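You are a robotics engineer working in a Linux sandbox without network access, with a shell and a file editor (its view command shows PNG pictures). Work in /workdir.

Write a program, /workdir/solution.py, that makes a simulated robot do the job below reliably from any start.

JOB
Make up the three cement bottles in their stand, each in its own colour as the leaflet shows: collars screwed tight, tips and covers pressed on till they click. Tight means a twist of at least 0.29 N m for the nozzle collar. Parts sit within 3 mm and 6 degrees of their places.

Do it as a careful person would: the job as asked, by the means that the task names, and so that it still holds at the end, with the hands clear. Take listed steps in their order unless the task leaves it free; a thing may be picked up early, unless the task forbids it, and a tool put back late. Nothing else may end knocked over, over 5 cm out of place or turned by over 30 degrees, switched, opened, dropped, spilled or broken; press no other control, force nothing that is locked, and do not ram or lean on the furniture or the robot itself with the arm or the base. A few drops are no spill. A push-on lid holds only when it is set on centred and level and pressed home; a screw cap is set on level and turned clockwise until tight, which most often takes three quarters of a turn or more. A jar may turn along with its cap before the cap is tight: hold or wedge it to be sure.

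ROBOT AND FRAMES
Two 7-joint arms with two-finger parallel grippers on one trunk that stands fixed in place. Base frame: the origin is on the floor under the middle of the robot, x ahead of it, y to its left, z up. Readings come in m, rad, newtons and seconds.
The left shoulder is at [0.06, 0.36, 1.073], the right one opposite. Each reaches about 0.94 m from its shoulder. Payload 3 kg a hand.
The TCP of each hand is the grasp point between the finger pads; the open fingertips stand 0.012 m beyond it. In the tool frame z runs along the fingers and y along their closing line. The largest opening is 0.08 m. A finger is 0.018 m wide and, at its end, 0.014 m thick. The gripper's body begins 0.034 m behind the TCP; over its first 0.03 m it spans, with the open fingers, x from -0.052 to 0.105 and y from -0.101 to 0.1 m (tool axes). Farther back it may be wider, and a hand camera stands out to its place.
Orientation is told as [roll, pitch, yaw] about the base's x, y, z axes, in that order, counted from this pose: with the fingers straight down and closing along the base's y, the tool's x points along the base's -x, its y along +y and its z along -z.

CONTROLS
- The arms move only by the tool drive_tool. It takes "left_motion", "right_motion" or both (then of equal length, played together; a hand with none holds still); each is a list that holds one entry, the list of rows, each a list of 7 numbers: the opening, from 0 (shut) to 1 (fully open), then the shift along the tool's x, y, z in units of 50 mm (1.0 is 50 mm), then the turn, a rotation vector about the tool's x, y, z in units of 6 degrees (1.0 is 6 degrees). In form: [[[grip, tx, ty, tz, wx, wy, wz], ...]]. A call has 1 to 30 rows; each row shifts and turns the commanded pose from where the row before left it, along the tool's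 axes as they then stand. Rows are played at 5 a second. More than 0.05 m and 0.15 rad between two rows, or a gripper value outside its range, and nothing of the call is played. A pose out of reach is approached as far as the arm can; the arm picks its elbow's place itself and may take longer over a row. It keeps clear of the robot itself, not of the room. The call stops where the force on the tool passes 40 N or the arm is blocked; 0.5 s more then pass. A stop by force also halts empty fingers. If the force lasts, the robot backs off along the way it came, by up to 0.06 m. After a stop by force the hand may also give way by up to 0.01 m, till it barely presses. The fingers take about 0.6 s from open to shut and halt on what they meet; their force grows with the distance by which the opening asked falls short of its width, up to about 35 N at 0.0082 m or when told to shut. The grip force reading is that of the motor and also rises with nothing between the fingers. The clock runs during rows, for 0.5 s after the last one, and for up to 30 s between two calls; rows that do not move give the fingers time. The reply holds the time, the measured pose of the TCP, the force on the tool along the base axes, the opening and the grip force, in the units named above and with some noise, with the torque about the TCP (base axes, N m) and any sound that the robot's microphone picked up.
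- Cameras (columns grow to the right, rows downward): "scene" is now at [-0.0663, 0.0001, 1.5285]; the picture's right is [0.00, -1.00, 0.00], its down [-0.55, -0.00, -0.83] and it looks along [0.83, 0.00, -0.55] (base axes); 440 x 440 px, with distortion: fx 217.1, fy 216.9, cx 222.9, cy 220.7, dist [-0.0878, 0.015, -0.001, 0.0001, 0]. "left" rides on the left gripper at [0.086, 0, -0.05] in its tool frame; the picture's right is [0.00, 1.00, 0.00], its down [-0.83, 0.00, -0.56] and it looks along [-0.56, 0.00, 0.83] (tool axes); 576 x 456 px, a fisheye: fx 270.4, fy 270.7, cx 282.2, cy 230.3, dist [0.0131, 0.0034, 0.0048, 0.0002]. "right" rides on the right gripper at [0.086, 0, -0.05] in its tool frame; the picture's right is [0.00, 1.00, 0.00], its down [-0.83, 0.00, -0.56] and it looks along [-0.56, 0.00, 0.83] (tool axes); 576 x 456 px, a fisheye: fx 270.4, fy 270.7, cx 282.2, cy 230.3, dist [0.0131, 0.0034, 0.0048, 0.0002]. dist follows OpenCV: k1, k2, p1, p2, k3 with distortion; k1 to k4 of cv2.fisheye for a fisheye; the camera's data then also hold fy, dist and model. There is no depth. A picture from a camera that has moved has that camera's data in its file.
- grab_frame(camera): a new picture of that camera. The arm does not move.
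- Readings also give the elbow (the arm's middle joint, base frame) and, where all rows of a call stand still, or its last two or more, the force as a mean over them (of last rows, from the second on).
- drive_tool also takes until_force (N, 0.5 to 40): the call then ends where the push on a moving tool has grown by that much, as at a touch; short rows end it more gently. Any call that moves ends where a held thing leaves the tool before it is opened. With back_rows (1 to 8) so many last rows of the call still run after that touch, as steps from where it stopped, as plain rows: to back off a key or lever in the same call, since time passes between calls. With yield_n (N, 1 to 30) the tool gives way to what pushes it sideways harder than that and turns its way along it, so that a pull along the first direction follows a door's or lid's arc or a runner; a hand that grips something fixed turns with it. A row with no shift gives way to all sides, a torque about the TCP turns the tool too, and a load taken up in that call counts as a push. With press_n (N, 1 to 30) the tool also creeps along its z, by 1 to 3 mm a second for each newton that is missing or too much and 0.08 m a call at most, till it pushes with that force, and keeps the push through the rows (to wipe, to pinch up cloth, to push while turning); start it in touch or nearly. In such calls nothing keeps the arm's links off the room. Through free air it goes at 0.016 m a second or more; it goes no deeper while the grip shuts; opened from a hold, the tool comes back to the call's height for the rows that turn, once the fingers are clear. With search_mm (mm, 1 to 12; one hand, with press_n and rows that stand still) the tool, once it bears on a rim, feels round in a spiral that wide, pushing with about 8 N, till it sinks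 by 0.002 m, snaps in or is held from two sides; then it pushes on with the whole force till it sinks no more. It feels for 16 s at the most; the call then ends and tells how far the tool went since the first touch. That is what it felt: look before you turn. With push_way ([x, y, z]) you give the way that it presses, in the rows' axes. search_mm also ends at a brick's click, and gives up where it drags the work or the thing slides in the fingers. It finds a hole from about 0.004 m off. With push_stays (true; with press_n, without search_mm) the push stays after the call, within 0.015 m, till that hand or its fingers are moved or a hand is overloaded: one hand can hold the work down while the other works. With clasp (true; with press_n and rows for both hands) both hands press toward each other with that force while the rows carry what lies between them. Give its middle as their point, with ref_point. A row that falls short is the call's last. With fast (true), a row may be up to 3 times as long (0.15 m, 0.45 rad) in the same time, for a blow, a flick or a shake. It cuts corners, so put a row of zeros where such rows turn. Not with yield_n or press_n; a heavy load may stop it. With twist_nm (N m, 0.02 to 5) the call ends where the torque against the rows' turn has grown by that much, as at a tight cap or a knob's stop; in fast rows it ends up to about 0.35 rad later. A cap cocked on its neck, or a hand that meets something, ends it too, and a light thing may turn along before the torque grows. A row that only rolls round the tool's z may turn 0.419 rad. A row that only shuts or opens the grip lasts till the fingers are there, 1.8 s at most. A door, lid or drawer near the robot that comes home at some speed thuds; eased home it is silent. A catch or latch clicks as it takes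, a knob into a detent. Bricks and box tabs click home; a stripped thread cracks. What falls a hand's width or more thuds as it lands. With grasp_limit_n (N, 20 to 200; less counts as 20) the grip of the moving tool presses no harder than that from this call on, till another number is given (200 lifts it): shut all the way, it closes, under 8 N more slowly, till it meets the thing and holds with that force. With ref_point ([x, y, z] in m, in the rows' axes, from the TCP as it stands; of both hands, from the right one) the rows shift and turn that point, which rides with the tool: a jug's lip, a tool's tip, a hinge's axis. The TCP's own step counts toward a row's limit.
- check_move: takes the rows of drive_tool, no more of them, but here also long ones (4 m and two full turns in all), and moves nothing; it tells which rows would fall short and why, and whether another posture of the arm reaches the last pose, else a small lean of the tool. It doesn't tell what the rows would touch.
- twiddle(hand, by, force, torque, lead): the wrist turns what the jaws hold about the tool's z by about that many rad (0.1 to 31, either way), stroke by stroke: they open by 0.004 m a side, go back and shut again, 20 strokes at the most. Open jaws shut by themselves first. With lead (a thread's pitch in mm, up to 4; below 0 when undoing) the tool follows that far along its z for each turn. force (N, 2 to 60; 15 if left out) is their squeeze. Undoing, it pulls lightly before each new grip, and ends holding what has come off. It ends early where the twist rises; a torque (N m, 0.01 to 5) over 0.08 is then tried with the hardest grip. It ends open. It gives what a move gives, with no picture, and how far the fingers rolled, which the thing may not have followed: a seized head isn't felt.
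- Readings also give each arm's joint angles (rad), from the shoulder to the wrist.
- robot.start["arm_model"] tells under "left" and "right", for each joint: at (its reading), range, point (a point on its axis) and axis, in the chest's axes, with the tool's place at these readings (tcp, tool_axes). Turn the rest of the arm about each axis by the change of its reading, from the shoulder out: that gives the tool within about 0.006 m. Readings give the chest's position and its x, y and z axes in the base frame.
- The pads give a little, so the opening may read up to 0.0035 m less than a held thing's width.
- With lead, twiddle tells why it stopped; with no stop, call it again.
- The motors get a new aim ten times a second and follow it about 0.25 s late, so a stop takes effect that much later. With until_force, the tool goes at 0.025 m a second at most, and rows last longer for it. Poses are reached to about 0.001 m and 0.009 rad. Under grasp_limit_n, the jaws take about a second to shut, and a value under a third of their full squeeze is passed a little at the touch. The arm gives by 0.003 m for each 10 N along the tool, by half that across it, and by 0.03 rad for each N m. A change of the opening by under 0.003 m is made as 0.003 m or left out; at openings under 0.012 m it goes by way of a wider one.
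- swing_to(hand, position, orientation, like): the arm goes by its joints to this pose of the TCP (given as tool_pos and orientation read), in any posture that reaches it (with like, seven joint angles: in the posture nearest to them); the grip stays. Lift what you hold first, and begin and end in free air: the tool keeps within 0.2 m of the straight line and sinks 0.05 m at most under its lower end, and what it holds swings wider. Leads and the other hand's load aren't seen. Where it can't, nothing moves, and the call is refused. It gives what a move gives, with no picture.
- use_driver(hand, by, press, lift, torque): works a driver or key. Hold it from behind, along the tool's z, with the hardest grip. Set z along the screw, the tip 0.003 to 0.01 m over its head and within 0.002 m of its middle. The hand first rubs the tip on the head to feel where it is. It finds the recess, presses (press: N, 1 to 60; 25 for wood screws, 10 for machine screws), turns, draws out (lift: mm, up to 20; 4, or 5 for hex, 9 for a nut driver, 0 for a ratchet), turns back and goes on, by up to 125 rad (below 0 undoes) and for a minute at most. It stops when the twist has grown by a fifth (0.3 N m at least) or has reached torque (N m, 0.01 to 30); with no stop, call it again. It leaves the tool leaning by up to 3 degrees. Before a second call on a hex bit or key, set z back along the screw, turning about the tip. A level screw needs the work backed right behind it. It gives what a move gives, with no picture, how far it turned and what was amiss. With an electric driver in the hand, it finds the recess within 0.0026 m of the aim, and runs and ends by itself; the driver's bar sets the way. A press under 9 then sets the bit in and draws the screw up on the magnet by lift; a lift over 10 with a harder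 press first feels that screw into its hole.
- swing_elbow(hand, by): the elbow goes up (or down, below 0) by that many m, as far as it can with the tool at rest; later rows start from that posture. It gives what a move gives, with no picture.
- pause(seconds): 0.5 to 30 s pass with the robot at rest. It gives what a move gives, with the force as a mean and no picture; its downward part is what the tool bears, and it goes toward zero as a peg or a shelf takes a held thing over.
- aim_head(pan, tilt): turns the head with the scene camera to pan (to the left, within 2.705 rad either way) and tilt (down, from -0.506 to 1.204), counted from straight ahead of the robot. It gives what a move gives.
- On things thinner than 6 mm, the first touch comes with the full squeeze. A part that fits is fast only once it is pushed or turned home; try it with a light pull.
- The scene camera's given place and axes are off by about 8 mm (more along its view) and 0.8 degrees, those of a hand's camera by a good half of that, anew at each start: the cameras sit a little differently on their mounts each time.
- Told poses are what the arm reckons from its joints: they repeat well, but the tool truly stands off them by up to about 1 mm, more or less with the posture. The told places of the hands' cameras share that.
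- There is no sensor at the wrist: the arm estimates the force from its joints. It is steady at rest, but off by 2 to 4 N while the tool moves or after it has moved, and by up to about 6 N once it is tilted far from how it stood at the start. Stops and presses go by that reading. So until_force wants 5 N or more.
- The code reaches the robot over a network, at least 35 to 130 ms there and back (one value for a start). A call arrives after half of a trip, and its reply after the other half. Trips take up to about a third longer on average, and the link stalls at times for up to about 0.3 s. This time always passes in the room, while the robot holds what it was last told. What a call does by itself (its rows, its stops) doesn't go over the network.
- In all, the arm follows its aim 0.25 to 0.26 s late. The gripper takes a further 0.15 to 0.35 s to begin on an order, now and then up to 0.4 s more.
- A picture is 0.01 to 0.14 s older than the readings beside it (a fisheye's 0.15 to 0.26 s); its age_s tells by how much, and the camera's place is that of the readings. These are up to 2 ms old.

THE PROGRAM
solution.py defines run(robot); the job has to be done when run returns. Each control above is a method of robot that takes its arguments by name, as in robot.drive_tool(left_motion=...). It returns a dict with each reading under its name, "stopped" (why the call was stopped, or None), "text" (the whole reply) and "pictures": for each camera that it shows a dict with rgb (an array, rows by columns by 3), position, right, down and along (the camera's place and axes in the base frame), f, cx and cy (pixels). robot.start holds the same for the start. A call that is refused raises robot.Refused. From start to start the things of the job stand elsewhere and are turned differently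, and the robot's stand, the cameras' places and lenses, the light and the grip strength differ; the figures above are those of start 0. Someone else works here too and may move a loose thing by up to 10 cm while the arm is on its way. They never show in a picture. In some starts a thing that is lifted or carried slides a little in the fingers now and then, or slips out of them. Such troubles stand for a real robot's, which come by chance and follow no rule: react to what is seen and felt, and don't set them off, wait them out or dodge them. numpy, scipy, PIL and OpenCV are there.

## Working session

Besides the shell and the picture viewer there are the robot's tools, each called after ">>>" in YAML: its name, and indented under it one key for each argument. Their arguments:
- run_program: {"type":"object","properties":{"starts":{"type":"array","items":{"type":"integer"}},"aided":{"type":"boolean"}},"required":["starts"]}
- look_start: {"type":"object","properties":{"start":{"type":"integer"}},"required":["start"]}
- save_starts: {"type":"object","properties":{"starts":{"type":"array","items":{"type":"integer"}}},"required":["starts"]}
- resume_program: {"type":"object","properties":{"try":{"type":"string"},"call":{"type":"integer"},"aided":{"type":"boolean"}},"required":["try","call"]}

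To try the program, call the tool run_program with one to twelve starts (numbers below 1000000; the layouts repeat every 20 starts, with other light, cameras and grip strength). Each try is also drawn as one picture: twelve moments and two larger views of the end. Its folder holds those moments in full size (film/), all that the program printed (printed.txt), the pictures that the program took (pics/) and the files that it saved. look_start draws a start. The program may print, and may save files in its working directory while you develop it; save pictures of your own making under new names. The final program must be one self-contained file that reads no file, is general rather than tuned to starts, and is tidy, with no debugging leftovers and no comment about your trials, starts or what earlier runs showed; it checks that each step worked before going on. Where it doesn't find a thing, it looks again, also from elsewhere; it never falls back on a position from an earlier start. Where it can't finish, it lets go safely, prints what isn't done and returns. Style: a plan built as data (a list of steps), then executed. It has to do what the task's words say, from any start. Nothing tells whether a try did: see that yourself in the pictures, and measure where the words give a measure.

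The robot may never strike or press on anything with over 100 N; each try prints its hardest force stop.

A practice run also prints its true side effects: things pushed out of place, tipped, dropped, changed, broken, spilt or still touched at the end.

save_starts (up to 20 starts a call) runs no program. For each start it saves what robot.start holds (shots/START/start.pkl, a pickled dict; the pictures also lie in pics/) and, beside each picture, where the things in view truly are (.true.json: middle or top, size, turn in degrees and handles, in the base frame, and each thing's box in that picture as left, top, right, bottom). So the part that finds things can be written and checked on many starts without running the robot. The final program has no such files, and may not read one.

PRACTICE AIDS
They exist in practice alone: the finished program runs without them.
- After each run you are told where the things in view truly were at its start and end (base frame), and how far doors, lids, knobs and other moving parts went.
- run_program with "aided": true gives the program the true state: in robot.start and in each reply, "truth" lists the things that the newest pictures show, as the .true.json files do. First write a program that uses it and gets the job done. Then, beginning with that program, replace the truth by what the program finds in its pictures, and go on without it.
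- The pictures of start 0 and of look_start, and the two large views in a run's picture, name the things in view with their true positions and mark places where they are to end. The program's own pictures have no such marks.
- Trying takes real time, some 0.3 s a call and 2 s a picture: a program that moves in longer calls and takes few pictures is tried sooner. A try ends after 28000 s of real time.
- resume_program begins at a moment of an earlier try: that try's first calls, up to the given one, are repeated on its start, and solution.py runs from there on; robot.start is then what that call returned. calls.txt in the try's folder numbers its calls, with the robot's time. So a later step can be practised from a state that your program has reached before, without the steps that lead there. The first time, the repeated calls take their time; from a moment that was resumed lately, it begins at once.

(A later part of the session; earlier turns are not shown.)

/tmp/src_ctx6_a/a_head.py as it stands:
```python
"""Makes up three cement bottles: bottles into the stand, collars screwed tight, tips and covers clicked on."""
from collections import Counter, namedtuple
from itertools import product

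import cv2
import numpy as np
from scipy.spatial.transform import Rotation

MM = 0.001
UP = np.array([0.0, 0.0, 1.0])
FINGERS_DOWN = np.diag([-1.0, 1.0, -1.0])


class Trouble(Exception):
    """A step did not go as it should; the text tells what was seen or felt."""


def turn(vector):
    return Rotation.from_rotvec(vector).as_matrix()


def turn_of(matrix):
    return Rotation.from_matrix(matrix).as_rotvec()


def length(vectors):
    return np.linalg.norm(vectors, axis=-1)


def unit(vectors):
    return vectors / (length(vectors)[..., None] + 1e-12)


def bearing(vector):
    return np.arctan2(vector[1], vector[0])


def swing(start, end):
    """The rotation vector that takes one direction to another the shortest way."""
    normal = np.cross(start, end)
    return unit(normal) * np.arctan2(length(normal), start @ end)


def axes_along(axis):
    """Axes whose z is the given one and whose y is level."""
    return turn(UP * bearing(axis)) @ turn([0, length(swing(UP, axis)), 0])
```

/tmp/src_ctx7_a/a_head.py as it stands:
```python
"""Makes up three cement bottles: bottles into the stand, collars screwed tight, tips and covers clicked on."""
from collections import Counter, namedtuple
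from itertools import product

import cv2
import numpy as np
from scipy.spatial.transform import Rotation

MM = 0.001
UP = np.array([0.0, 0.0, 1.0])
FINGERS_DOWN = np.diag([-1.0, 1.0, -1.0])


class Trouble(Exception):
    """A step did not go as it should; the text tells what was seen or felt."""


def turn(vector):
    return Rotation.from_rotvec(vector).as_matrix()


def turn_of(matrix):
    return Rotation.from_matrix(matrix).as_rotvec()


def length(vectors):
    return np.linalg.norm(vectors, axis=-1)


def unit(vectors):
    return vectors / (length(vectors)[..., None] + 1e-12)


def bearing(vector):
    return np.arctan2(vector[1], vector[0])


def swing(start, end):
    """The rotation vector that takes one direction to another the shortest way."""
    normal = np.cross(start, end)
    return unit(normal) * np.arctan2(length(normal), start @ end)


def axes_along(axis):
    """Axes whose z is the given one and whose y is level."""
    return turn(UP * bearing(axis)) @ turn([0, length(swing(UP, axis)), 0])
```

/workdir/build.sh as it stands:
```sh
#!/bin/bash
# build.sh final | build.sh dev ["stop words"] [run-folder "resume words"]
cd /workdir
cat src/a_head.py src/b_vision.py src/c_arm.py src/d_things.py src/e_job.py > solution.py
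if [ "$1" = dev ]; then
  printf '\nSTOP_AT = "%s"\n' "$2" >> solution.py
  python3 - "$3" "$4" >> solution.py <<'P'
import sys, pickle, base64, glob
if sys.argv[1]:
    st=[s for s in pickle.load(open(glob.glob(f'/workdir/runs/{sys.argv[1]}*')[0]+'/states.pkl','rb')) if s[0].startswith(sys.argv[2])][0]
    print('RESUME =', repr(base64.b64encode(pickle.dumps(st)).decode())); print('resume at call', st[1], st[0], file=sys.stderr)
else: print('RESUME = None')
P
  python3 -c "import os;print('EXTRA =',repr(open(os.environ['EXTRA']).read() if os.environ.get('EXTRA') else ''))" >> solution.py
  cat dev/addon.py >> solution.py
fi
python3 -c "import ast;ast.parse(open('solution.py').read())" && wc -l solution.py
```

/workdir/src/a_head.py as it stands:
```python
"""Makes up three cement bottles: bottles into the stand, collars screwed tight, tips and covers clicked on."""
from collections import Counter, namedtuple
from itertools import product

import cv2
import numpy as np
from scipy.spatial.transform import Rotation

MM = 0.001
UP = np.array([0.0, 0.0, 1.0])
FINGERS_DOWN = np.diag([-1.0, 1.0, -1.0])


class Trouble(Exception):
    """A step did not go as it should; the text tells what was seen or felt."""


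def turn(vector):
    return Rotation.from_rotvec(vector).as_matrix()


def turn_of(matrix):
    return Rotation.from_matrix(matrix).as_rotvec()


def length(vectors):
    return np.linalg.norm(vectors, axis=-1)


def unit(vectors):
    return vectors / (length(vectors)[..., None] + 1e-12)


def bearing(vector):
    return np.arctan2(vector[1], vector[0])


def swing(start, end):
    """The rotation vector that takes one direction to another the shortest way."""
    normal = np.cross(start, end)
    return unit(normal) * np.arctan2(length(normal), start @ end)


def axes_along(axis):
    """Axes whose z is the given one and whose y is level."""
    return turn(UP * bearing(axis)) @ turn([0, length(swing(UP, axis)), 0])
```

```bash
cd /workdir && cat src/e_job*
```

```text
# ---------------------------------------------------------------- the bench: looking and getting about

Stance = namedtuple('Stance', 'cost hand place axes opening')
Guess = namedtuple('Guess', 'share part foot axes')


class Bench:
    """What is known of the bench, and the ways to look at it and to move over it."""
    RACK = np.r_[np.mgrid[-74:74:38j, -12:12:7j, 8:8:1j].reshape(3, -1).T, [(x, 0, 14) for x in (-50, 0, 50)]] * MM

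    def __init__(self, robot):
        self.link = Link(robot)
        self.left, self.right = self.hands = Hand(self.link, 'left'), Hand(self.link, 'right')
        self.stand, self.parts, self.racks, self.resting_places = None, {}, [], []

    @property
    def board(self):
        return self.stand.top[2] - StandShape.HEIGHT

    def obstacles(self, near, above, *without):
        """Points on the things near a place that stand above some height."""
        things = [self.stand] + [part for part in self.parts.values() if part.foot is not None and part not in without]
        points = np.vstack([thing.surface() for thing in things] + self.racks)
        return np.vstack([points[(length((points - near)[:, :2]) < 0.22) & (points[:, 2] > above)], near + 10 * UP])

    def room(self, hand, place, axes):
        """The free distance round the hand and its load in that pose."""
        boxes = hand.boxes(hand.reading('width'))
        return min(gap(boxes, place, axes, self.obstacles(place, self.board)), lowest(boxes, place, axes) - self.board)

    def travel(self, hand, place, axes):
        """Up, across and down, just high enough for the hand and its load to pass over everything."""
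        start, start_axes = hand.aim, hand.aim_axes
        needed = min(12 * MM, self.room(hand, start, start_axes), self.room(hand, place, axes)) - 1 * MM
        for height in max(start[2], place[2]) + np.arange(20) * 10 * MM:
            ends = [np.r_[end[:2], height] for end in (start, place)]
            if all(self.room(hand, *pose) > needed for pose in hand.path(ends[0], start_axes, ends[1], axes, 15 * MM)):
                break
        if height - start[2] > 5 * MM:
            hand.go(ends[0], start_axes, 20 * MM)
        hand.cruise(ends[1] if height - place[2] > 5 * MM else place, axes)
        if height - place[2] > 5 * MM:
            hand.go(place, axes, 20 * MM)

    def park(self, hand):
        place = np.array([0.52, self.stand.top[1] + 0.41 * hand.sign, self.board + 0.24])
        if hand.is_level:
            hand.go(hand.aim + hand.aim_axes[:, 2] * (0.58 - hand.aim[0]))
            hand.go(np.r_[hand.aim[:2], place[2] + 0.03])
            hand.swing_to(place + 0.03 * UP, FINGERS_DOWN, [0.0, 0.3, 0.0, 1.9, 0.0, 1.0, 0.0])
        elif length(hand.place - place) > 0.05:
            self.travel(hand, place, FINGERS_DOWN)

    def make_way_for(self, hand):
        for other in self.hands:
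            if other is not hand or other.is_level:
                self.park(other)

    def look_both_sides(self, hand, place, axes, back=45 * MM, aside=25 * MM):
        """Two views of what lies at the fingers in that pose, from a little way back."""
        views = []
        for side in sorted((-aside, aside), key=lambda side: length(place + axes[:, 1] * side - hand.place)):
            post = hand.within_reach(place + axes @ [0, side, -back], axes)
            while self.room(hand, post, axes) < 8 * MM:
                post = post + 5 * MM * UP
            self.travel(hand, post, axes)
            views.append(hand.look())
        return views

    def find_stand(self):
        for x, hand, y in product((0.6, 0.68, 0.5), self.hands, (0.14, 0.34)):
            views = []
            for side in (0.05, -0.05):
                hand.go(np.array([x, (y + side) * hand.sign, 1.0]), FINGERS_DOWN)
                views.append(hand.look())
            stand = Stand.find(views)
            if stand:
                return stand
            hand.go(np.array([0.52, 0.36 * hand.sign, 1.0]), FINGERS_DOWN)
        raise Trouble('the stand is not to be seen')

    def follow_stand(self):
        """Find the stand anew, and move what is built up in it along."""
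        for hand in self.hands:
            self.park(hand)
        stand, found = self.stand, self.find_stand()
        spin = found.axes @ stand.axes.T
        for part in self.parts.values():
            if part.state != LOOSE:
                part.foot, part.axes = found.top + spin @ (part.foot - stand.top), spin @ part.axes
        stand.top, stand.axes = found.top, found.axes

    def note_rack(self, kind):
        """Note the rack with three pegs under a row of parts."""
        feet = np.array([part.foot for part in self.parts.values() if part.kind is kind and part.foot is not None])
        if len(feet) == 3:
            row = np.linalg.svd(feet - feet.mean(0))[2][0]
            self.racks.append(np.r_[feet.mean(0)[:2], self.board] + self.RACK @ turn(UP * bearing(row)).T)

    def search(self, views, parts):
        """Tell which part each patch of colour looks most like, and give lost parts the pose of their best patch."""
        built = [part for part in self.parts.values() if part.state != LOOSE]
        for colour in {part.colour for part in parts}:
            rivals = [part for part in self.parts.values() if part.colour == colour and part.state == LOOSE]
            places = [spot for spot in spots(views, colour) if -10 * MM < spot[2] - self.board < 0.14
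                      and all(length(part.surface() - spot).min() > 6 * MM for part in built)]
            guesses = [max((self.guess(views, part, spot) for part in rivals), key=lambda guess: guess.share)
                       for spot in places]
            for share, part, foot, axes in sorted(guesses, key=lambda guess: -guess.share):
                if share > 0.56 and part in parts and part.foot is None:
                    part.foot, part.axes = foot, axes
        for part in parts:
            if part.foot is None and part.base in built:
                seat = part.base.at(part.kind.seat)
                if all(view.frames(seat) for view in views) and part.shown(views, seat, np.eye(3)) > 0.8:
                    part.foot, part.axes = seat, np.eye(3)

    def guess(self, views, part, spot):
        """The likeliest pose of a part at a spot, standing or lying."""
        guesses = [Guess(0.0, part, spot, np.eye(3))]
        known_elsewhere = part.foot is not None and length(part.middle - spot) > 20 * MM
        for axes in Part.POSES[:None if spot[2] - self.board < 50 * MM else 1]:
            share, foot = lay_on(views, part.shape, part.colour, spot, axes)
            if share > 0.5 and self.could_rest(part, foot, axes):
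                guesses.append(Guess(share + 0.03 * axes[2, 2] - 0.15 * known_elsewhere, part, foot, axes))
        return max(guesses, key=lambda guess: guess.share)

    def could_rest(self, part, foot, axes):
        """Whether the pose is one on the bench or over the stand, and not taken by a part that is built in."""
        middle = foot + axes[:, 2] * part.shape.height / 2
        for other in self.parts.values():
            if other.state != LOOSE and other is not part.base and length(other.middle - middle) < 12 * MM:
                return False
        points = foot + part.shape.surface @ axes.T
        if part.kind is BOTTLE and axes[2, 2] > 0.9 and length(foot - part.base.at(0)) < 15 * MM:
            return True
        depths, height = self.stand.depth_of(points), points[:, 2].min() - self.board
        over_stand = self.stand.depth_of(np.r_[middle[:2], self.board]) > -10 * MM
        return depths.max() < 4 * MM and -14 * MM < height < (0.13 if over_stand else 22 * MM)

    def survey(self, parts):
        """Look over the bench from one place after another till all these parts are found."""
        row = [self.stand.top + [0, y, 0] for y in (-0.3, 0.3, -0.1, 0.1)]
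        targets = [part.lost_near for part in parts if part.lost_near is not None] + row
        for (nearer, yaw), target in product(((0.12, 0.0), (0.04, 0.9), (0.04, -0.9), (0.2, 0.0)), targets):
            lost = [part for part in parts if part.foot is None]
            if not lost:
                return
            hand = min((hand for hand in self.hands if not hand.load), key=lambda hand: length(hand.shoulder - target))
            self.make_way_for(hand)
            hand.jaws(hand.OPEN)
            place = np.r_[target[0] - nearer, target[1], self.board + 0.17]
            self.search(self.look_both_sides(hand, place, tool_axes(yaw, 0.1), 0.0, 40 * MM), lost)

    def notice_changes(self, views):
        """Follow loose parts that the views show to be no longer where they were."""
        for part in self.parts.values():
            if part.state == LOOSE and part.foot is not None and all(view.frames(part.foot) for view in views):
                if part.shown(views, part.foot, part.axes) < 0.2:
                    before, part.foot = part.foot, None
                    self.search(views, [part])
                    if part.foot is None:
                        part.foot = before


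# ---------------------------------------------------------------- handling parts

class Handler(Bench):
    """Picking parts up and putting them down."""
    YAWS = np.arange(24) * np.pi / 12
    TILTS, LYING_TILTS = (0, 0.12, 0.25, 0.4, 0.6, -0.2, -0.4), (-1.08, -1.16)
    STEEPEST, SLANT = 0.93, 0.25

    @staticmethod
    def opening_for(part, slack):
        return round(2 * (part.shape.radius + slack), 3)

    @staticmethod
    def best(stances):
        return min((stance for stance in stances if stance and stance.cost < np.inf), key=lambda stance: stance.cost, default=None)

    def stance(self, hand, part, grip, goal, picking):
        """The best pose of a hand that has the part at the goal; grip and goal are each a foot and an axis."""
        foot, axis = goal
        frame = axes_along(axis) if axis[2] < 1 else np.eye(3)
        own = foot + part.shape.surface @ frame.T
        floor = own[:, 2].min() if picking else self.board
        lean = swing(FINGERS_DOWN @ grip[1], UP)
        if not picking and foot[2] < floor + 2 * MM:
            lean = lean - unit(lean) * np.clip(length(lean) - self.STEEPEST, 0, self.SLANT)
        opening = self.opening_for(part, (10 if picking else 4) * MM)
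        boxes, shut = (hand.boxes(width, loaded=False) for width in (opening, 2 * part.shape.radius))
        others = self.obstacles(foot, floor + 4 * MM, part)
        stances = []
        for yaw in self.YAWS:
            axes = frame @ turn(UP * yaw) @ turn(lean) @ FINGERS_DOWN
            place = foot - axes @ grip[0]
            rise = max(0.0, floor + 1.2 * MM - lowest(boxes, place, axes))
            place = place + rise * UP
            strain, too_steep = hand.strain(place, axes), length(swing(axes[:, 2], -UP)) > self.STEEPEST + 0.01
            if strain == np.inf or too_steep or rise > (3 if axis[2] > 0.5 else 7.5) * MM:
                continue
            if picking and (gap(boxes, place, axes, own) < 1.5 * MM or gap(shut, place, axes, others) < 3.5 * MM):
                continue
            room = min(gap(boxes, place + lift, axes, others) for lift in (0, 15 * MM * UP, -20 * MM * axes[:, 2]))
            if room > (2.5 if axis[2] > 0.5 else 6) * MM:
                stances.append(Stance(strain + max(0.0, 1.5 - room / (10 * MM)), hand, place, axes, opening))
        return self.best(stances)

    def stance_for(self, part, foot):
        """The best stance for taking a part with a grip that can then set it upright with its foot there."""
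        height = part.kind.grip if part.stands else max(part.kind.grip, 14.5 * MM)
        start = (part.at(height) - UP * height, UP) if part.stands else (part.foot, part.axes[:, 2])
        stances = []
        for hand, tilt in product(self.hands, self.TILTS if part.stands else self.LYING_TILTS):
            axis = tool_axes(0, tilt).T @ UP
            pick = self.stance(hand, part, (hand.PAD - axis * height, axis), start, True)
            put = pick and self.stance(hand, part, ((start[0] - pick.place) @ pick.axes, axis), (foot, UP), False)
            if put:
                stances.append(pick._replace(cost=pick.cost + put.cost + 2 * abs(tilt - part.kind.tilt)))
        return self.best(stances)

    def stance_above(self, part):
        """The stance with the most room for taking a part with the fingers straight down, however it lies."""
        own, others, stances = part.surface(), self.obstacles(part.foot, self.board, part), []
        for hand, yaw, shift in product(self.hands, self.YAWS, np.arange(-8, 9, 2) * MM):
            axes = tool_axes(yaw)
            place = part.at(part.kind.grip - 2 * MM) + shift * axes[:, 0]
            local = (own - place) @ axes
            ends = local[:, 1].min(), local[:, 1].max()
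            opening = round(ends[1] - ends[0] + 7 * MM, 3)
            place = place + np.mean(ends) * axes[:, 1]
            place[2] = max(place[2] + 12 * MM - min(0.75 * part.shape.radius, 10 * MM), own[:, 2].max() - 30 * MM)
            if opening <= hand.OPEN and hand.strain(place, axes) < np.inf:
                boxes = np.concatenate([hand.boxes(width) for width in (0, opening / 2, opening)])
                room = gap(boxes, place, axes, others[others[:, 2] > place[2] - 12 * MM])
                askew = abs(part.axes[:, 2] @ axes[:, 1])
                cost = (hand.strain(place, axes) + max(0.0, 3 - room / (1.5 * MM)) + abs(shift) / (12 * MM)
                        + askew * (0.5 + 2 * np.sqrt(1 - min(askew, 1) ** 2))
                        + sum(abs(way @ axes[:, 1]) > 0.95 for way in part.tried))
                stances += [Stance(cost, hand, place, axes, opening)] * int(room > 0.5 * MM)
        return self.best(stances)

    def choose_grasp(self, part):
        """A stance for taking a part: to its base if that can be, else to stand it up, else to get it into the clear."""
        stance = part.stands and self.stance_for(part, part.base.at(part.kind.seat))
        if not stance and not part.tried:
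            stance = self.stance_for(part, self.resting_place(part))
        stance = stance or self.stance_above(part)
        if not stance:
            part.lose(part.foot)
            raise Trouble(f'no hand can get at the {part}')
        return stance

    def resting_place(self, part):
        """The clearest place in front of the stand."""
        def merit(place):
            return min(0.07, length(self.obstacles(place, self.board, part) - place).min()) - 0.05 * length(place - self.stand.top)
        return max(self.resting_places, key=merit)

    def look_at_loose(self, part):
        """Take a close look at a loose part; returns the hand that did, if the part is about where it was expected."""
        expected = part.middle
        if part.stands:
            stance = self.choose_grasp(part)
        else:
            place = expected + 12 * MM * UP
            poses = [tool_axes(bearing(part.axes[:, 2]) + side) for side in (-np.pi / 2, np.pi / 2)]
< truncated lines 269-332 >
...stand.axes)) - np.radians(145))
            cost = hand.strain(place, axes) + max(0.0, 3 - room / (5 * MM)) + 2 * askew
            stances.append(Stance(cost, hand, place, axes, None))
        return self.best(stances)

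    def release(self, hand):
        """Take the push off the part, open the fingers and draw back; returns the part."""
        part = hand.load
        hand.go(np.r_[hand.aim[:2], hand.place[2] - 0.5 * MM], step=3 * MM)
        part.foot, part.axes = hand.load_pose
        hand.load = None
        hand.jaws(min(hand.OPEN, round(float(hand.reading('width')) + 9 * MM, 3)))
        hand.go(hand.aim + 40 * MM * UP, step=8 * MM)
        return part

    def set_aside(self, hand):
        """Put the hand's load down in the clear, upright if the grip allows it."""
        spot = self.resting_place(hand.load)
        stance = self.load_stance(hand, spot) or self.lying_stance(hand, spot)
        if not stance:
            raise Trouble(f'there is no place to put the {hand.load} down')
        self.travel(hand, stance.place + 20 * MM * UP, stance.axes)
        hand.go(stance.place - 4 * MM * UP, step=2 * MM, until_force=6)
        part = self.release(hand)
        part.lose(part.foot)

    def stance_at_mouth(self, hand):
        return self.load_stance(hand, hand.load.base.at(hand.load.kind.mouth))

    def bring(self, part):
        """Fetch a part and hold it centred over its base; one that is awkwardly held is set down and taken anew."""
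        for _ in range(5):
            hand = next((hand for hand in self.hands if hand.load is part), None) or self.pick(part)
            stance = self.stance_at_mouth(hand)
            if stance:
                views = self.look_both_sides(hand, stance.place, stance.axes, 30 * MM)
                if not part.base.measure(views):
                    self.follow_stand()
                    raise Trouble(f'the {part.base} was not where it was expected')
                self.check_load(hand, views[-1])
                stance = self.stance_at_mouth(hand)
            if stance:
                self.travel(hand, stance.place + 14 * MM * UP, stance.axes)
                return hand, stance
            self.set_aside(hand)
        raise Trouble(f'the {part} cannot be brought upright')

    def probes(self, hand, stance, spreads):
        """Hold the load over the mouth of its base, then over one spot after another in rings round it."""
        part = hand.load
        for spread, angle in [(0.0, 0), *product(spreads, (180, 0, 120, 300, 60, 240))]:
            place = stance.place + stance.axes[:, 1] @ turn(UP * np.radians(angle + 90)) * spread
            hand.settle(place + 5 * MM * UP, stance.axes)
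            yield place
            hand.go(np.r_[hand.aim[:2], place[2] + 5 * MM], step=3 * MM)
        hand.go(hand.aim + 25 * MM * UP, step=5 * MM)
        self.set_aside(hand)
        raise Trouble(f'the {part} finds no way on to the {part.base}')

    def let_go_on_base(self, hand, stance, tolerance):
        """Release a part and see that it sits on its base."""
        part = self.release(hand)
        part.state = ON_BASE
        seat = part.base.at(part.kind.seat)
        looks = (self.look_both_sides(hand, stance.place, stance.axes, back, back - 10 * MM) for back in (35 * MM, 50 * MM))
        if not any(part.measure(views, 5 * MM) for views in looks):
            part.lose(seat)
            raise Trouble(f'the {part} is not to be seen on the {part.base}')
        if length(part.foot - seat) > tolerance or part.lean > 0.1:
            part.state = LOOSE
            raise Trouble(f'the {part} sits {length(part.foot - seat) / MM:.1f} mm and {np.degrees(part.lean):.0f} degrees off')


# ---------------------------------------------------------------- the job's steps

class Job(Handler):
    def find_things(self):
        for hand in self.hands:
            hand.go(np.array([0.52, 0.36 * hand.sign, 1.0]), FINGERS_DOWN)
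            hand.calibrate()
        self.stand = self.find_stand()
        for colour in COLOURS:
            base = Pocket(self.stand, colour)
            for kind in (BOTTLE, COLLAR, TIP, COVER):
                base = self.parts[kind.name, colour] = Part(kind, colour, base)
        self.resting_places = [self.stand.top + self.stand.axes @ [-0.12, y, -StandShape.HEIGHT] for y in np.arange(-4, 6) * 0.03]
        self.survey(list(self.parts.values()))
        self.note_rack(TIP)
        self.note_rack(COVER)

    def seat_bottle(self, colour):
        bottle = self.parts['bottle', colour]
        hand, stance = self.bring(bottle)
        for place in self.probes(hand, stance, [1.2 * MM, 2.4 * MM]):
            if hand.go(place - 8 * MM * UP, step=2 * MM, until_force=7):
                break
        floor = place - BOTTLE.mouth * UP
        hand.go(floor - 3 * MM * UP, step=3 * MM, until_force=8)
        if hand.place[2] - floor[2] > 3.5 * MM:
            raise Trouble(f'the {bottle} stopped {(hand.place[2] - floor[2]) / MM:.0f} mm short of the floor of its pocket')
        self.let_go_on_base(hand, stance, 3.5 * MM)
        self.stand.empty.discard(bottle.base.index)

    def set_collar(self, colour):
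        hand, stance = self.bring(self.parts['collar', colour])
        hand.settle(stance.place + 5 * MM * UP, stance.axes)
        hand.go(stance.place - 6 * MM * UP, step=2 * MM, until_force=10)
        self.let_go_on_base(hand, stance, 3.5 * MM)

    def run_down_collar(self, colour):
        """Turn a collar stroke by stroke till it sinks no further."""
        collar, hand = self.parts['collar', colour], self.left
        axes = tool_axes(hand.middle_yaw(collar.foot) + hand.TWIST_LIMIT)
        self.make_way_for(hand)
        hand.jaws(self.opening_for(collar, 7 * MM))
        if not collar.measure(self.look_both_sides(hand, collar.at(13.5 * MM), axes)):
            raise Trouble(f'the {collar} is not to be seen on its bottle')
        self.travel(hand, collar.at(13.5 * MM) + 35 * MM * UP, axes)
        if not hand.go(collar.at(14.5 * MM), axes, 5 * MM, until_force=8):
            raise Trouble(f'the hand met something on its way to the {collar}')
        for _ in range(8):
            before = collar.foot[2]
            hand.settle(collar.at(13.5 * MM), axes)
            hand.jaws(0.0)
            hand.roll(2 * hand.TWIST_LIMIT, 0.21, press_n=10)
            hand.go(hand.aim + 6 * MM * UP, step=3 * MM)
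            hand.jaws(self.opening_for(collar, 7 * MM))
            views = [hand.look()]
            hand.roll(-2 * hand.TWIST_LIMIT)
            if not collar.measure(views + [hand.look()], 5 * MM):
                raise Trouble(f'the {collar} is not to be seen on its bottle')
            if before - collar.foot[2] < 1.3 * MM and collar.foot[2] < collar.base.at(COLLAR_HOME + 3 * MM)[2]:
                hand.go(hand.aim + 40 * MM * UP, step=10 * MM)
                collar.state = RUN_DOWN
                return
        raise Trouble(f'the {collar} does not run down its thread')

    def hold_bottle(self, bottle):
        """Take a bottle from the front with the right hand level, just over the stand."""
        hand = self.right
        axes = self.stand.axes @ tool_axes(np.pi, -np.radians(87))
        ahead, aside = self.stand.axes[:, 0], self.stand.axes[:, 1]
        hand.jaws(self.opening_for(bottle, 8 * MM))
        if not hand.is_level:
            self.park(self.left)
            hand.swing_to(bottle.foot - 0.15 * ahead + 0.24 * UP, axes, [0.55, 1.0, 0.02, 1.59, -2.47, 1.0, -0.35])
        views = []
        for side in (20 * MM, -20 * MM):
            hand.go(bottle.foot - 65 * MM * ahead + side * aside + 65 * MM * UP, axes, 25 * MM)
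            views.append(hand.look())
        if not bottle.measure(views):
            raise Trouble(f'the {bottle} is not where it was')
        place = bottle.at(49 * MM) - 8 * MM * ahead
        hand.settle(place - 40 * MM * ahead, axes)
        if not hand.go(place, axes, 5 * MM, until_force=8):
            raise Trouble(f'the hand met something on its way to the {bottle}')
        hand.settle(place, axes)
        hand.jaws(0.0)

    def twist_felt(self):
        return (self.left.reading('wrist_torque')[2] - self.right.reading('wrist_torque')[2]) / 2

    def twist_tight(self, collar, axes):
        """Ratchet a collar with the left hand till both wrists have felt it to be tight in three strokes running."""
        hand, place, peaks = self.left, collar.at(13.5 * MM), []
        while len(peaks) < 3 or min(peaks[-3:]) < 0.32:
            if len(peaks) == 14:
                raise Trouble(f'the {collar} takes a twist of only {np.mean(peaks[-3:]):.2f} N m')
            hand.settle(place, axes)
            rest, twists = self.twist_felt(), []
            hand.jaws(0.0)
            while len(twists) < 6 and max(twists, default=0) < 0.6:
                hand.roll(np.radians(3))
                twists.append(self.twist_felt() - rest)
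            peaks.append(np.mean(sorted(twists)[-2:]))
            hand.roll(-np.radians(1.5))
            hand.jaws(self.opening_for(collar, 4 * MM))
        return np.mean(peaks[-3:])

    def tighten_collar(self, colour):
        collar, hand, holder = self.parts['collar', colour], self.left, self.right
        axes = self.stand.axes @ tool_axes(np.radians(42))
        self.hold_bottle(collar.base)
        self.travel(hand, collar.at(13.5 * MM) + 100 * MM * UP, axes)
        hand.jaws(self.opening_for(collar, 7 * MM))
        hand.settle(collar.at(13.5 * MM) + 90 * MM * UP, axes)
        if not hand.go(collar.at(14.5 * MM), axes, 5 * MM, until_force=8):
            raise Trouble(f'the hand met something on its way to the {collar}')
        if not collar.measure([hand.look()], 5 * MM):
            raise Trouble(f'the {collar} is not between the open fingers')
        print(f'The {collar} took a twist of about {self.twist_tight(collar, axes):.2f} N m.')
        hand.go(hand.aim + 110 * MM * UP, step=15 * MM)
        holder.jaws(self.opening_for(collar.base, 1 * MM))
        holder.jaws(self.opening_for(collar.base, 8 * MM))
        holder.go(holder.aim - 57 * MM * self.stand.axes[:, 0] + 3 * MM * UP, step=10 * MM)
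        collar.state = TIGHT
        if not collar.base.measure([holder.look()]):
            raise Trouble(f'the {collar.base} is not to be seen in its pocket')

    def push(self, hand, place, depth):
        """Aim that far below a pose, leaning against the way that the arm gives; returns how far below it the hand is."""
        outward = unit((place - hand.shoulder) * [1, 1, 0])
        hand.go(place - depth * (UP + 0.12 * outward), step=1.5 * MM, until_force=30)
        return place[2] - hand.place[2]

    def press_home(self, hand, mouth):
        """Push harder and harder for as long as the load keeps going in; returns whether it clicked.

        The arm is a spring, so the distance by which the hand lags behind its aim measures the push.
        """
        travel = hand.load.kind.mouth - hand.load.kind.seat
        if not hand.go(mouth - (travel - 8 * MM) * UP, step=2 * MM, until_force=7):
            return False
        first_bearing = None
        for depth in travel + np.arange(-5, 20, 2) * MM:
            sunk = self.push(hand, mouth, depth)
            if 'heard: snap' in self.link.reply['text']:
                self.push(hand, mouth, depth + 2 * MM)
                return True
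            lag = depth - sunk
            if first_bearing is None and lag > 2 * MM:
                first_bearing = sunk
            on_rim = lag > 7.5 * MM and sunk < min(first_bearing + 0.9 * MM, 8 * MM)
            if on_rim or lag > 14.5 * MM or sunk > travel + 4 * MM:
                break
        return False

    def click_on(self, part):
        hand, stance = self.bring(part)
        for place in self.probes(hand, stance, [1.8 * MM]):
            if self.press_home(hand, place):
                break
        self.let_go_on_base(hand, stance, 5 * MM)

    def fit_tip(self, colour):
        self.click_on(self.parts['tip', colour])

    def fit_cover(self, colour):
        self.click_on(self.parts['cover', colour])

    def back_off(self):
        """After trouble: let go of whatever is not being carried, and get the hands off the work."""
        for hand in self.hands:
            if not hand.load and hand.opening == 0:
                hand.jaws(min(hand.OPEN, round(float(hand.reading('width')) + 10 * MM, 3)))
            if self.stand and hand.place[2] < self.board + 0.17:
                away = -60 * MM * self.stand.axes[:, 0] if hand.is_level else (110 if self.right.is_level else 35) * MM * UP
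                hand.go(hand.place + away, step=8 * MM)

    def clear_hands(self):
        for hand in self.hands:
            if hand.load:
                self.set_aside(hand)
            self.park(hand)


# ---------------------------------------------------------------- the plan

Step = namedtuple('Step', 'words action part state')
STAGES = [
    [('stand the {} bottle in its pocket', Job.seat_bottle, 'bottle', ON_BASE)],
    [('set the {} collar on its bottle', Job.set_collar, 'collar', ON_BASE),
     ('screw the {} collar down', Job.run_down_collar, 'collar', RUN_DOWN)],
    [('tighten the {} collar', Job.tighten_collar, 'collar', TIGHT)],
    [('press the {} tip on', Job.fit_tip, 'tip', ON_BASE)],
    [('press the {} cover on', Job.fit_cover, 'cover', ON_BASE)],
]
PLAN = [Step(words.format(colour), action, (name, colour), state)
        for stage in STAGES for colour in COLOURS for words, action, name, state in stage]
TRIES = 6


def attempt(job, words, action, *arguments):
    """Try an action, and back off if there is trouble; returns whether it worked."""
    try:
        action(job, *arguments)
        return True
    except Trouble as trouble:
        print(f'{words}: {trouble}')
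    if action is not Job.back_off:
        attempt(job, 'back off', Job.back_off)
    return False


def insist(job, words, action):
    return any(attempt(job, words, action) for _ in range(3))


def open_steps(job):
    return [step for step in PLAN if step.part not in job.parts or job.parts[step.part].state < step.state]


def next_step(job, tries):
    """The first open step that is still worth trying and waits for no other on its bottle."""
    firsts = {step.part[1]: step for step in reversed(open_steps(job))}
    return next((step for step in PLAN if step in firsts.values() and tries[step] < TRIES), None)


def run(robot):
    job, tries = Job(robot), Counter()
    if insist(job, 'find the stand and the parts', Job.find_things):
        while step := next_step(job, tries):
            tries[step] += 1
            if not attempt(job, step.words, step.action, step.part[1]) and tries[step] == TRIES:
                insist(job, 'clear the hands', Job.clear_hands)
        insist(job, 'clear the hands', Job.clear_hands)
    undone = [step.words for step in open_steps(job)]
    print('Not done: ' + '; '.join(undone) if undone else 'All three bottles are made up.')
```

```bash
cd /workdir && sed -n 262,336p src/e_job.py
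```

```text
        """Take a close look at a loose part; returns the hand that did, if the part is about where it was expected."""
        expected = part.middle
        if part.stands:
            stance = self.choose_grasp(part)
        else:
            place = expected + 12 * MM * UP
            poses = [tool_axes(bearing(part.axes[:, 2]) + side) for side in (-np.pi / 2, np.pi / 2)]
            stance = self.best(Stance(hand.strain(hand.within_reach(place, axes), axes) + length(place - hand.shoulder),
                                      hand, place, axes, hand.OPEN) for hand, axes in product(self.hands, poses))
        self.make_way_for(stance.hand)
        stance.hand.jaws(stance.opening)
        views = self.look_both_sides(stance.hand, stance.place, stance.axes)
        if not (part.measure(views, needed=0.5) if part.stands else part.examine(views)):
            part.lose(expected)
            self.search(views, [part])
            return None
        self.notice_changes(views)
        return stance.hand if length(part.middle - expected) < 15 * MM else None

    def pick(self, part):
        """Find a part, take it and lift it; returns the hand."""
        for _ in range(4):
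            self.survey([part])
            if part.foot is None:
                raise Trouble(f'the {part} is nowhere to be seen')
            witness = self.look_at_loose(part)
            stance = witness and self.choose_grasp(part)
            if stance and (stance.hand is witness or not part.stands):
                self.grasp(part, stance)
                return stance.hand
        raise Trouble(f'the {part} is not where it was seen')

    def grasp(self, part, stance):
        _, hand, place, axes, opening = stance
        self.make_way_for(hand)
        hand.jaws(opening)
        self.travel(hand, place - 45 * MM * axes[:, 2], axes)
        hand.settle(place - 35 * MM * axes[:, 2], axes)
        if part.shown([hand.look()], part.foot, part.axes) < 0.35:
            raise Trouble(f'the {part} is not under the open fingers')
        part.tried.append(axes[:, 1])
        if not hand.go(place + 1 * MM * UP, axes, 4 * MM, until_force=8) or hand.place[2] - place[2] > 3.5 * MM:
            raise Trouble(f'the hand met something on its way to the {part}')
        hand.settle(place, axes)
        hand.take(part)
        hand.go(hand.aim + 30 * MM * UP, step=6 * MM)
        part.tried.clear()

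    def check_load(self, hand, view):
        """See whether the part has slid down or swung in the fingers, and allow for it."""
        part, (known, known_axes) = hand.load, hand.load_pose
        frame = turn(UP * bearing(hand.axes[:, 1]))
        foot, axes, _ = fit([view], [part.shape], part.colour, known, known_axes,
                            [0.5 * MM, part.kind.sway * 20 * MM, 3 * MM, part.kind.sway, 0.05, 0.05], frame)
        if length(foot - known) > 1.5 * MM or length(axes[:, 2] - known_axes[:, 2]) > 0.05:
            hand.load_foot, hand.load_axes = (foot - hand.place) @ hand.axes, hand.axes.T @ axes

    def load_stance(self, hand, foot):
        """The best stance for setting the hand's load upright with its foot there, if there is one."""
        return self.stance(hand, hand.load, (hand.load_foot, hand.load_axes[:, 2]), (foot, UP), False)

    def lying_stance(self, hand, spot):
        """The best stance for laying the hand's load on a spot with its top slantwise to the robot, ready to be stood up."""
        stances = []
        for axes in map(tool_axes, self.YAWS):
            axis = axes @ hand.load_axes[:, 2]
            place = spot - axes @ hand.load_foot - axis * hand.load.shape.height / 2
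            boxes = hand.boxes(hand.reading('width') + 8 * MM)
            place[2] += self.board + 1 * MM - lowest(boxes, place, axes)
            room = gap(boxes, place, axes, self.obstacles(place, self.board))
            askew = abs(abs(bearing(axis @ self.stand.axes)) - np.radians(145))
            cost = hand.strain(place, axes) + max(0.0, 3 - room / (5 * MM)) + 2 * askew
            stances.append(Stance(cost, hand, place, axes, None))
        return self.best(stances)
```

```bash
cd /workdir && cat dev/addon.py | head -120; cat dev/short.sh; ls runs/037_start28 runs/038_start0; cat runs/037_start29/printed.txt | head -60
```

```text
# ======================= development logging (not part of the final program)
import pickle, time, traceback
np.set_printoptions(suppress=True, precision=1, linewidth=220)
_T = {'truth': [], 'n': 0, 't0': time.time(), 'job': None, 'calls': 0, 'last': {}}
_NAMES = {'bottle': 'banded', 'collar': 'collar', 'tip': 'dispensing', 'cover': 'cover'}
_LOG = []
import builtins
_file = open('log.txt', 'w', buffering=1)
_trace = open('trace.txt', 'w', buffering=1)
def log(*a): builtins.print(*a, file=_file)
def print(*a): log(*a); builtins.print(*a)
def _truth(part, foot, axis):
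    mid = foot + axis * part.shape.height / 2
    c = [t for t in _T['truth'] if _NAMES[part.kind.name] in t['name']]
    if not c: return ''
    t = min(c, key=lambda t: length(np.array(t['centre']) - mid))
    return f"err {(mid - t['centre']) / MM} tilt {np.degrees(length(swing(UP, axis))):.1f}/{t['tilt']} yaw {t['yaw']}"
def _look(self):
    self.link.call('pause', seconds=0.5)
    rep = self.link.robot.grab_frame(camera=self.side); _T['calls'] += 1
    picture = rep['pictures'][self.side]
    _T['truth'] = rep.get('truth') or []
    v = View(picture, self.place + self.axes @ self.lens, self.axes @ self.lens_axes)
    v.number = _T['calls']
    _LOG.append(dict(n=v.number, side=self.side, origin=v.origin, axes=v.axes, place=self.place, tool=self.axes, width=float(self.reading('width')),
                     cam={k: picture[k] for k in ('f', 'fy', 'cx', 'cy', 'dist')}, truth=_T['truth'], load=self.load and (str(self.load), self.load_foot.copy(), self.load_axes.copy())))
    return v
Hand.look = _look
_call0 = Link.call
def _call(self, control, **a):
    _T['calls'] += 1
    rep = _call0(self, control, **a)
    _T['truth'] = rep.get('truth') or _T['truth']
    for side in ('left', 'right'):
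        if f'{side}_motion' in a or a.get('hand') == side:
            h = Hand.__new__(Hand); h.link, h.side, h.sign = self, side, 1 if side == 'left' else -1; h.shoulder = np.array([0.06, 0.36 * h.sign, 1.073])
            p = h.posture(h.place, h.axes)
            builtins.print(f"#{_T['calls']} t {rep['time_s']:.1f} {a.get('like') and np.round(a['like'], 2).tolist() or ''} {side} rows {len(a.get(side + '_motion', [[]])[0])} at {np.round(h.place / MM).astype(int).tolist()} yaw {np.degrees(p[6]):.0f} lean {np.round(np.degrees(p[3:5])).astype(int).tolist()} w {h.reading('width') / MM:.1f} q {np.round(h.reading('joint angles'), 2).tolist()} elbow {np.round(h.reading('elbow'), 2).tolist()} F {h.reading('contact_force')} {(rep['stopped'] or '')[:70]}", file=_trace)
    extra = [l[:110] for l in rep['text'].split('\n') if not l.startswith(('left', 'right', 'chest', 'head', 'time_s')) and l.strip()]
    if rep['stopped'] or any('heard' in l for l in extra): log(f"   #{_T['calls']} {control}", (rep['stopped'] or '')[:90], [l for l in extra if not l.startswith('stopped')])
    elif 'search_mm' in a: log(f"   #{_T['calls']} search", rep['text'].split('time_s')[0][:400], extra)
    return rep
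Link.call = _call
_fit0 = fit
def fit(*a, **k):
    r = _fit0(*a, **k); _T['fit'] = r; return r
_measure0 = Part.measure
def _measure(self, views, *a, **k):
    before = self.foot
    ok = _measure0(self, views, *a, **k)
    foot, axes, m = _T['fit']
    log(f"   #{views[-1].number} {self} {'ok' if ok else 'NO'} {foot / MM} moved {length(foot - before) / MM:.1f} m {m:.2f} sh {self.shown(views, foot, axes):.2f}", _truth(self, foot, axes[:, 2]))
    return ok
Part.measure = _measure
_smeasure0 = Stand.measure
def _smeasure(self, views, *a):
    ok = _smeasure0(self, views, *a); top, axes, m = _T['fit']
    log(f"   #{views[-1].number} stand {'ok' if ok else 'NO'} {top / MM} yaw {np.degrees(turn_of(axes)[2]):.1f} m {m:.2f}", [(t['centre'], t['yaw']) for t in _T['truth'] if t['name'] == 'bottle stand'])
    return ok
Stand.measure = _smeasure
_check0 = Handler.check_load
def _check(self, hand, view):
    part = hand.load; f0, a0 = hand.load_foot, hand.load_axes
    _check0(self, hand, view); r = hand.load_foot is not f0
    foot, axes, m = _T['fit']
    f1, a1 = (foot - hand.place) @ hand.axes, hand.axes.T @ axes
    log(f"   #{view.number} load {r} d {(f1 - f0) / MM} rot {np.degrees(swing(a0[:, 2], a1[:, 2]))} m {m:.2f} sh {part.shown([view], foot, axes):.2f} w {hand.reading('width') / MM:.1f} | prior", _truth(part, hand.place + hand.axes @ f0, hand.axes @ a0[:, 2]), '| fit', _truth(part, foot, axes[:, 2]))
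    return r
Handler.check_load = _check
_choose0 = Handler.choose_grasp
def _choose(self, part):
    t = time.process_time(); st = _choose0(self, part); hand = st.hand
    p = hand.posture(st.place, st.axes)
    log(f"   grasp {part} {hand.side} cost {st.cost:.2f} yaw {np.degrees(p[6]):.0f} lean {np.degrees(length(p[3:6])):.0f} cam {st.axes[2, 0]:.2f} bend {hand.wrist_bend(st.place, st.axes):.2f} open {st.opening / MM:.0f} askew {abs(part.axes[:, 2] @ st.axes[:, 1]):.2f} cpu {time.process_time() - t:.1f}")
    return st
Handler.choose_grasp = _choose
_examine0 = Part.examine
def _examine(self, views):
    ok = _examine0(self, views)
    log(f"   #{views[-1].number} examine {self} {ok} {self.middle / MM} dir {np.degrees(bearing(self.axes[:, 2])):.0f}", _truth(self, self.foot, self.axes[:, 2]))
    return ok
Part.examine = _examine
_release0 = Handler.release
def _release(self, hand):
    p = hand.posture(hand.place, hand.axes)
    log(f"   #{_T['calls']} release {hand.load} at {hand.place / MM} yaw {np.degrees(p[6]):.0f} lean {np.degrees(length(p[3:6])):.0f} w {hand.reading('width') / MM:.1f} bend {hand.wrist_bend(hand.place, hand.axes):.2f} q {np.round(hand.reading('joint angles'), 1).tolist()}", _truth(hand.load, hand.load_pose[0], hand.load_pose[1][:, 2]))
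    return _release0(self, hand)
Handler.release = _release
_search0 = Bench.search
def _search(self, views, parts):
    t = time.process_time(); _search0(self, views, parts)
    log(f"   #{views[-1].number} search cpu {time.process_time() - t:.1f}")
    for p in parts:
        if p.foot is not None: log(f"      found {p} {p.foot / MM} iou {np.mean([v.match(p.shape, p.colour, p.foot, p.axes).overlap for v in views]):.2f}", _truth(p, p.foot, p.axes[:, 2]))
        elif len(parts) < 3: log(f"      not found {p}", [(t['centre'], t['tilt'], t['yaw']) for t in _T['truth'] if _NAMES[p.kind.name] in t['name']])
Bench.search = _search
_push0 = Job.push
def _push(self, hand, place, depth):
    f = _push0(self, hand, place, depth)
    tr = [(t['name'][:5], t['centre'], t['tilt']) for t in self.link.reply.get('truth') or [] if 'stand' not in t['name'] and 'board' not in t['name'] and length((np.array(t['centre']) - hand.place)[:2]) < 0.015]
    log(f"      push {depth / MM:.0f} at {(hand.place - place) / MM} F {hand.reading('contact_force')}", [(a, b[:2], c) for a, b, c in tr[-2:]])
    return f
Job.push = _push
_roll0 = Hand.roll
def _roll(self, angle, *a, **k):
    _roll0(self, angle, *a, **k)
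    if abs(angle) < 0.1:
        o = _T['job'].right
        tr = [(t['name'][:3], t['yaw']) for t in self.link.reply.get('truth') or [] if ('banded' in t['name'] or 'collar' in t['name']) and length((np.array(t['centre']) - self.place)[:2]) < 0.01]
        log(f"      twist {np.degrees(angle):.0f} {tr} L {self.reading('wrist_torque')[2]:.2f} R {o.reading('wrist_torque')[2]:.2f} lag {np.degrees(turn_of(self.axes @ self.aim_axes.T)[2]):.1f} FL {self.reading('contact_force')} FR {o.reading('contact_force')}")
Hand.roll = _roll
_STATES = []
def _state(job):
    import copy
    return copy.deepcopy(dict(racks=job.racks, rest=job.resting_places, stand=job.stand and dict(job.stand.__dict__),
        parts={k: {a: b for a, b in p.__dict__.items() if a not in ('kind', 'base')} for k, p in job.parts.items()},
        hands=[{a: (b and (b.kind.name, b.colour)) if a == 'load' else b for a, b in h.__dict__.items() if a != 'link'} for h in job.hands]))
if RESUME:
#!/bin/bash
sed -e 's/stopped in row \([0-9]*\) ([a-z]* hand): the force on the tool changed.*\[\]/TOUCH \1/' -e "s/('\(yello\|green\|blue-\)', \[[^]]*\], \([0-9]*\)), //" -e 's/drive_tool //' | awk '/^ *push/ {if (n++<1) print; next} {n=0; print}' | cut -c1-190
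runs/037_start28:
calls.txt
film
film.png
log.txt
pics
printed.txt
solution.py
states.pkl
trace.txt
views.pkl

runs/038_start0:
calls.txt
film
film.png
log.txt
pics
printed.txt
solution.py
states.pkl
trace.txt
views.pkl
stand the yellow bottle in its pocket: the yellow bottle sits 3.0 mm and 6 degrees off
The blue collar took a twist of about 0.46 N m.
The green collar took a twist of about 0.52 N m.
The yellow collar took a twist of about 0.56 N m.
press the blue tip on: the blue tip is not between the fingers
press the blue tip on: the blue tip is not between the fingers
press the yellow cover on: the yellow cover is not between the fingers
All three bottles are made up.
```

```bash
cd /workdir && cp -r src /tmp/src_ctx8_a && ./build.sh final && python3 -m pyflakes solution.py 2>&1 | head
```

```text
1375 solution.py
python3.13: No module named pyflakes
```

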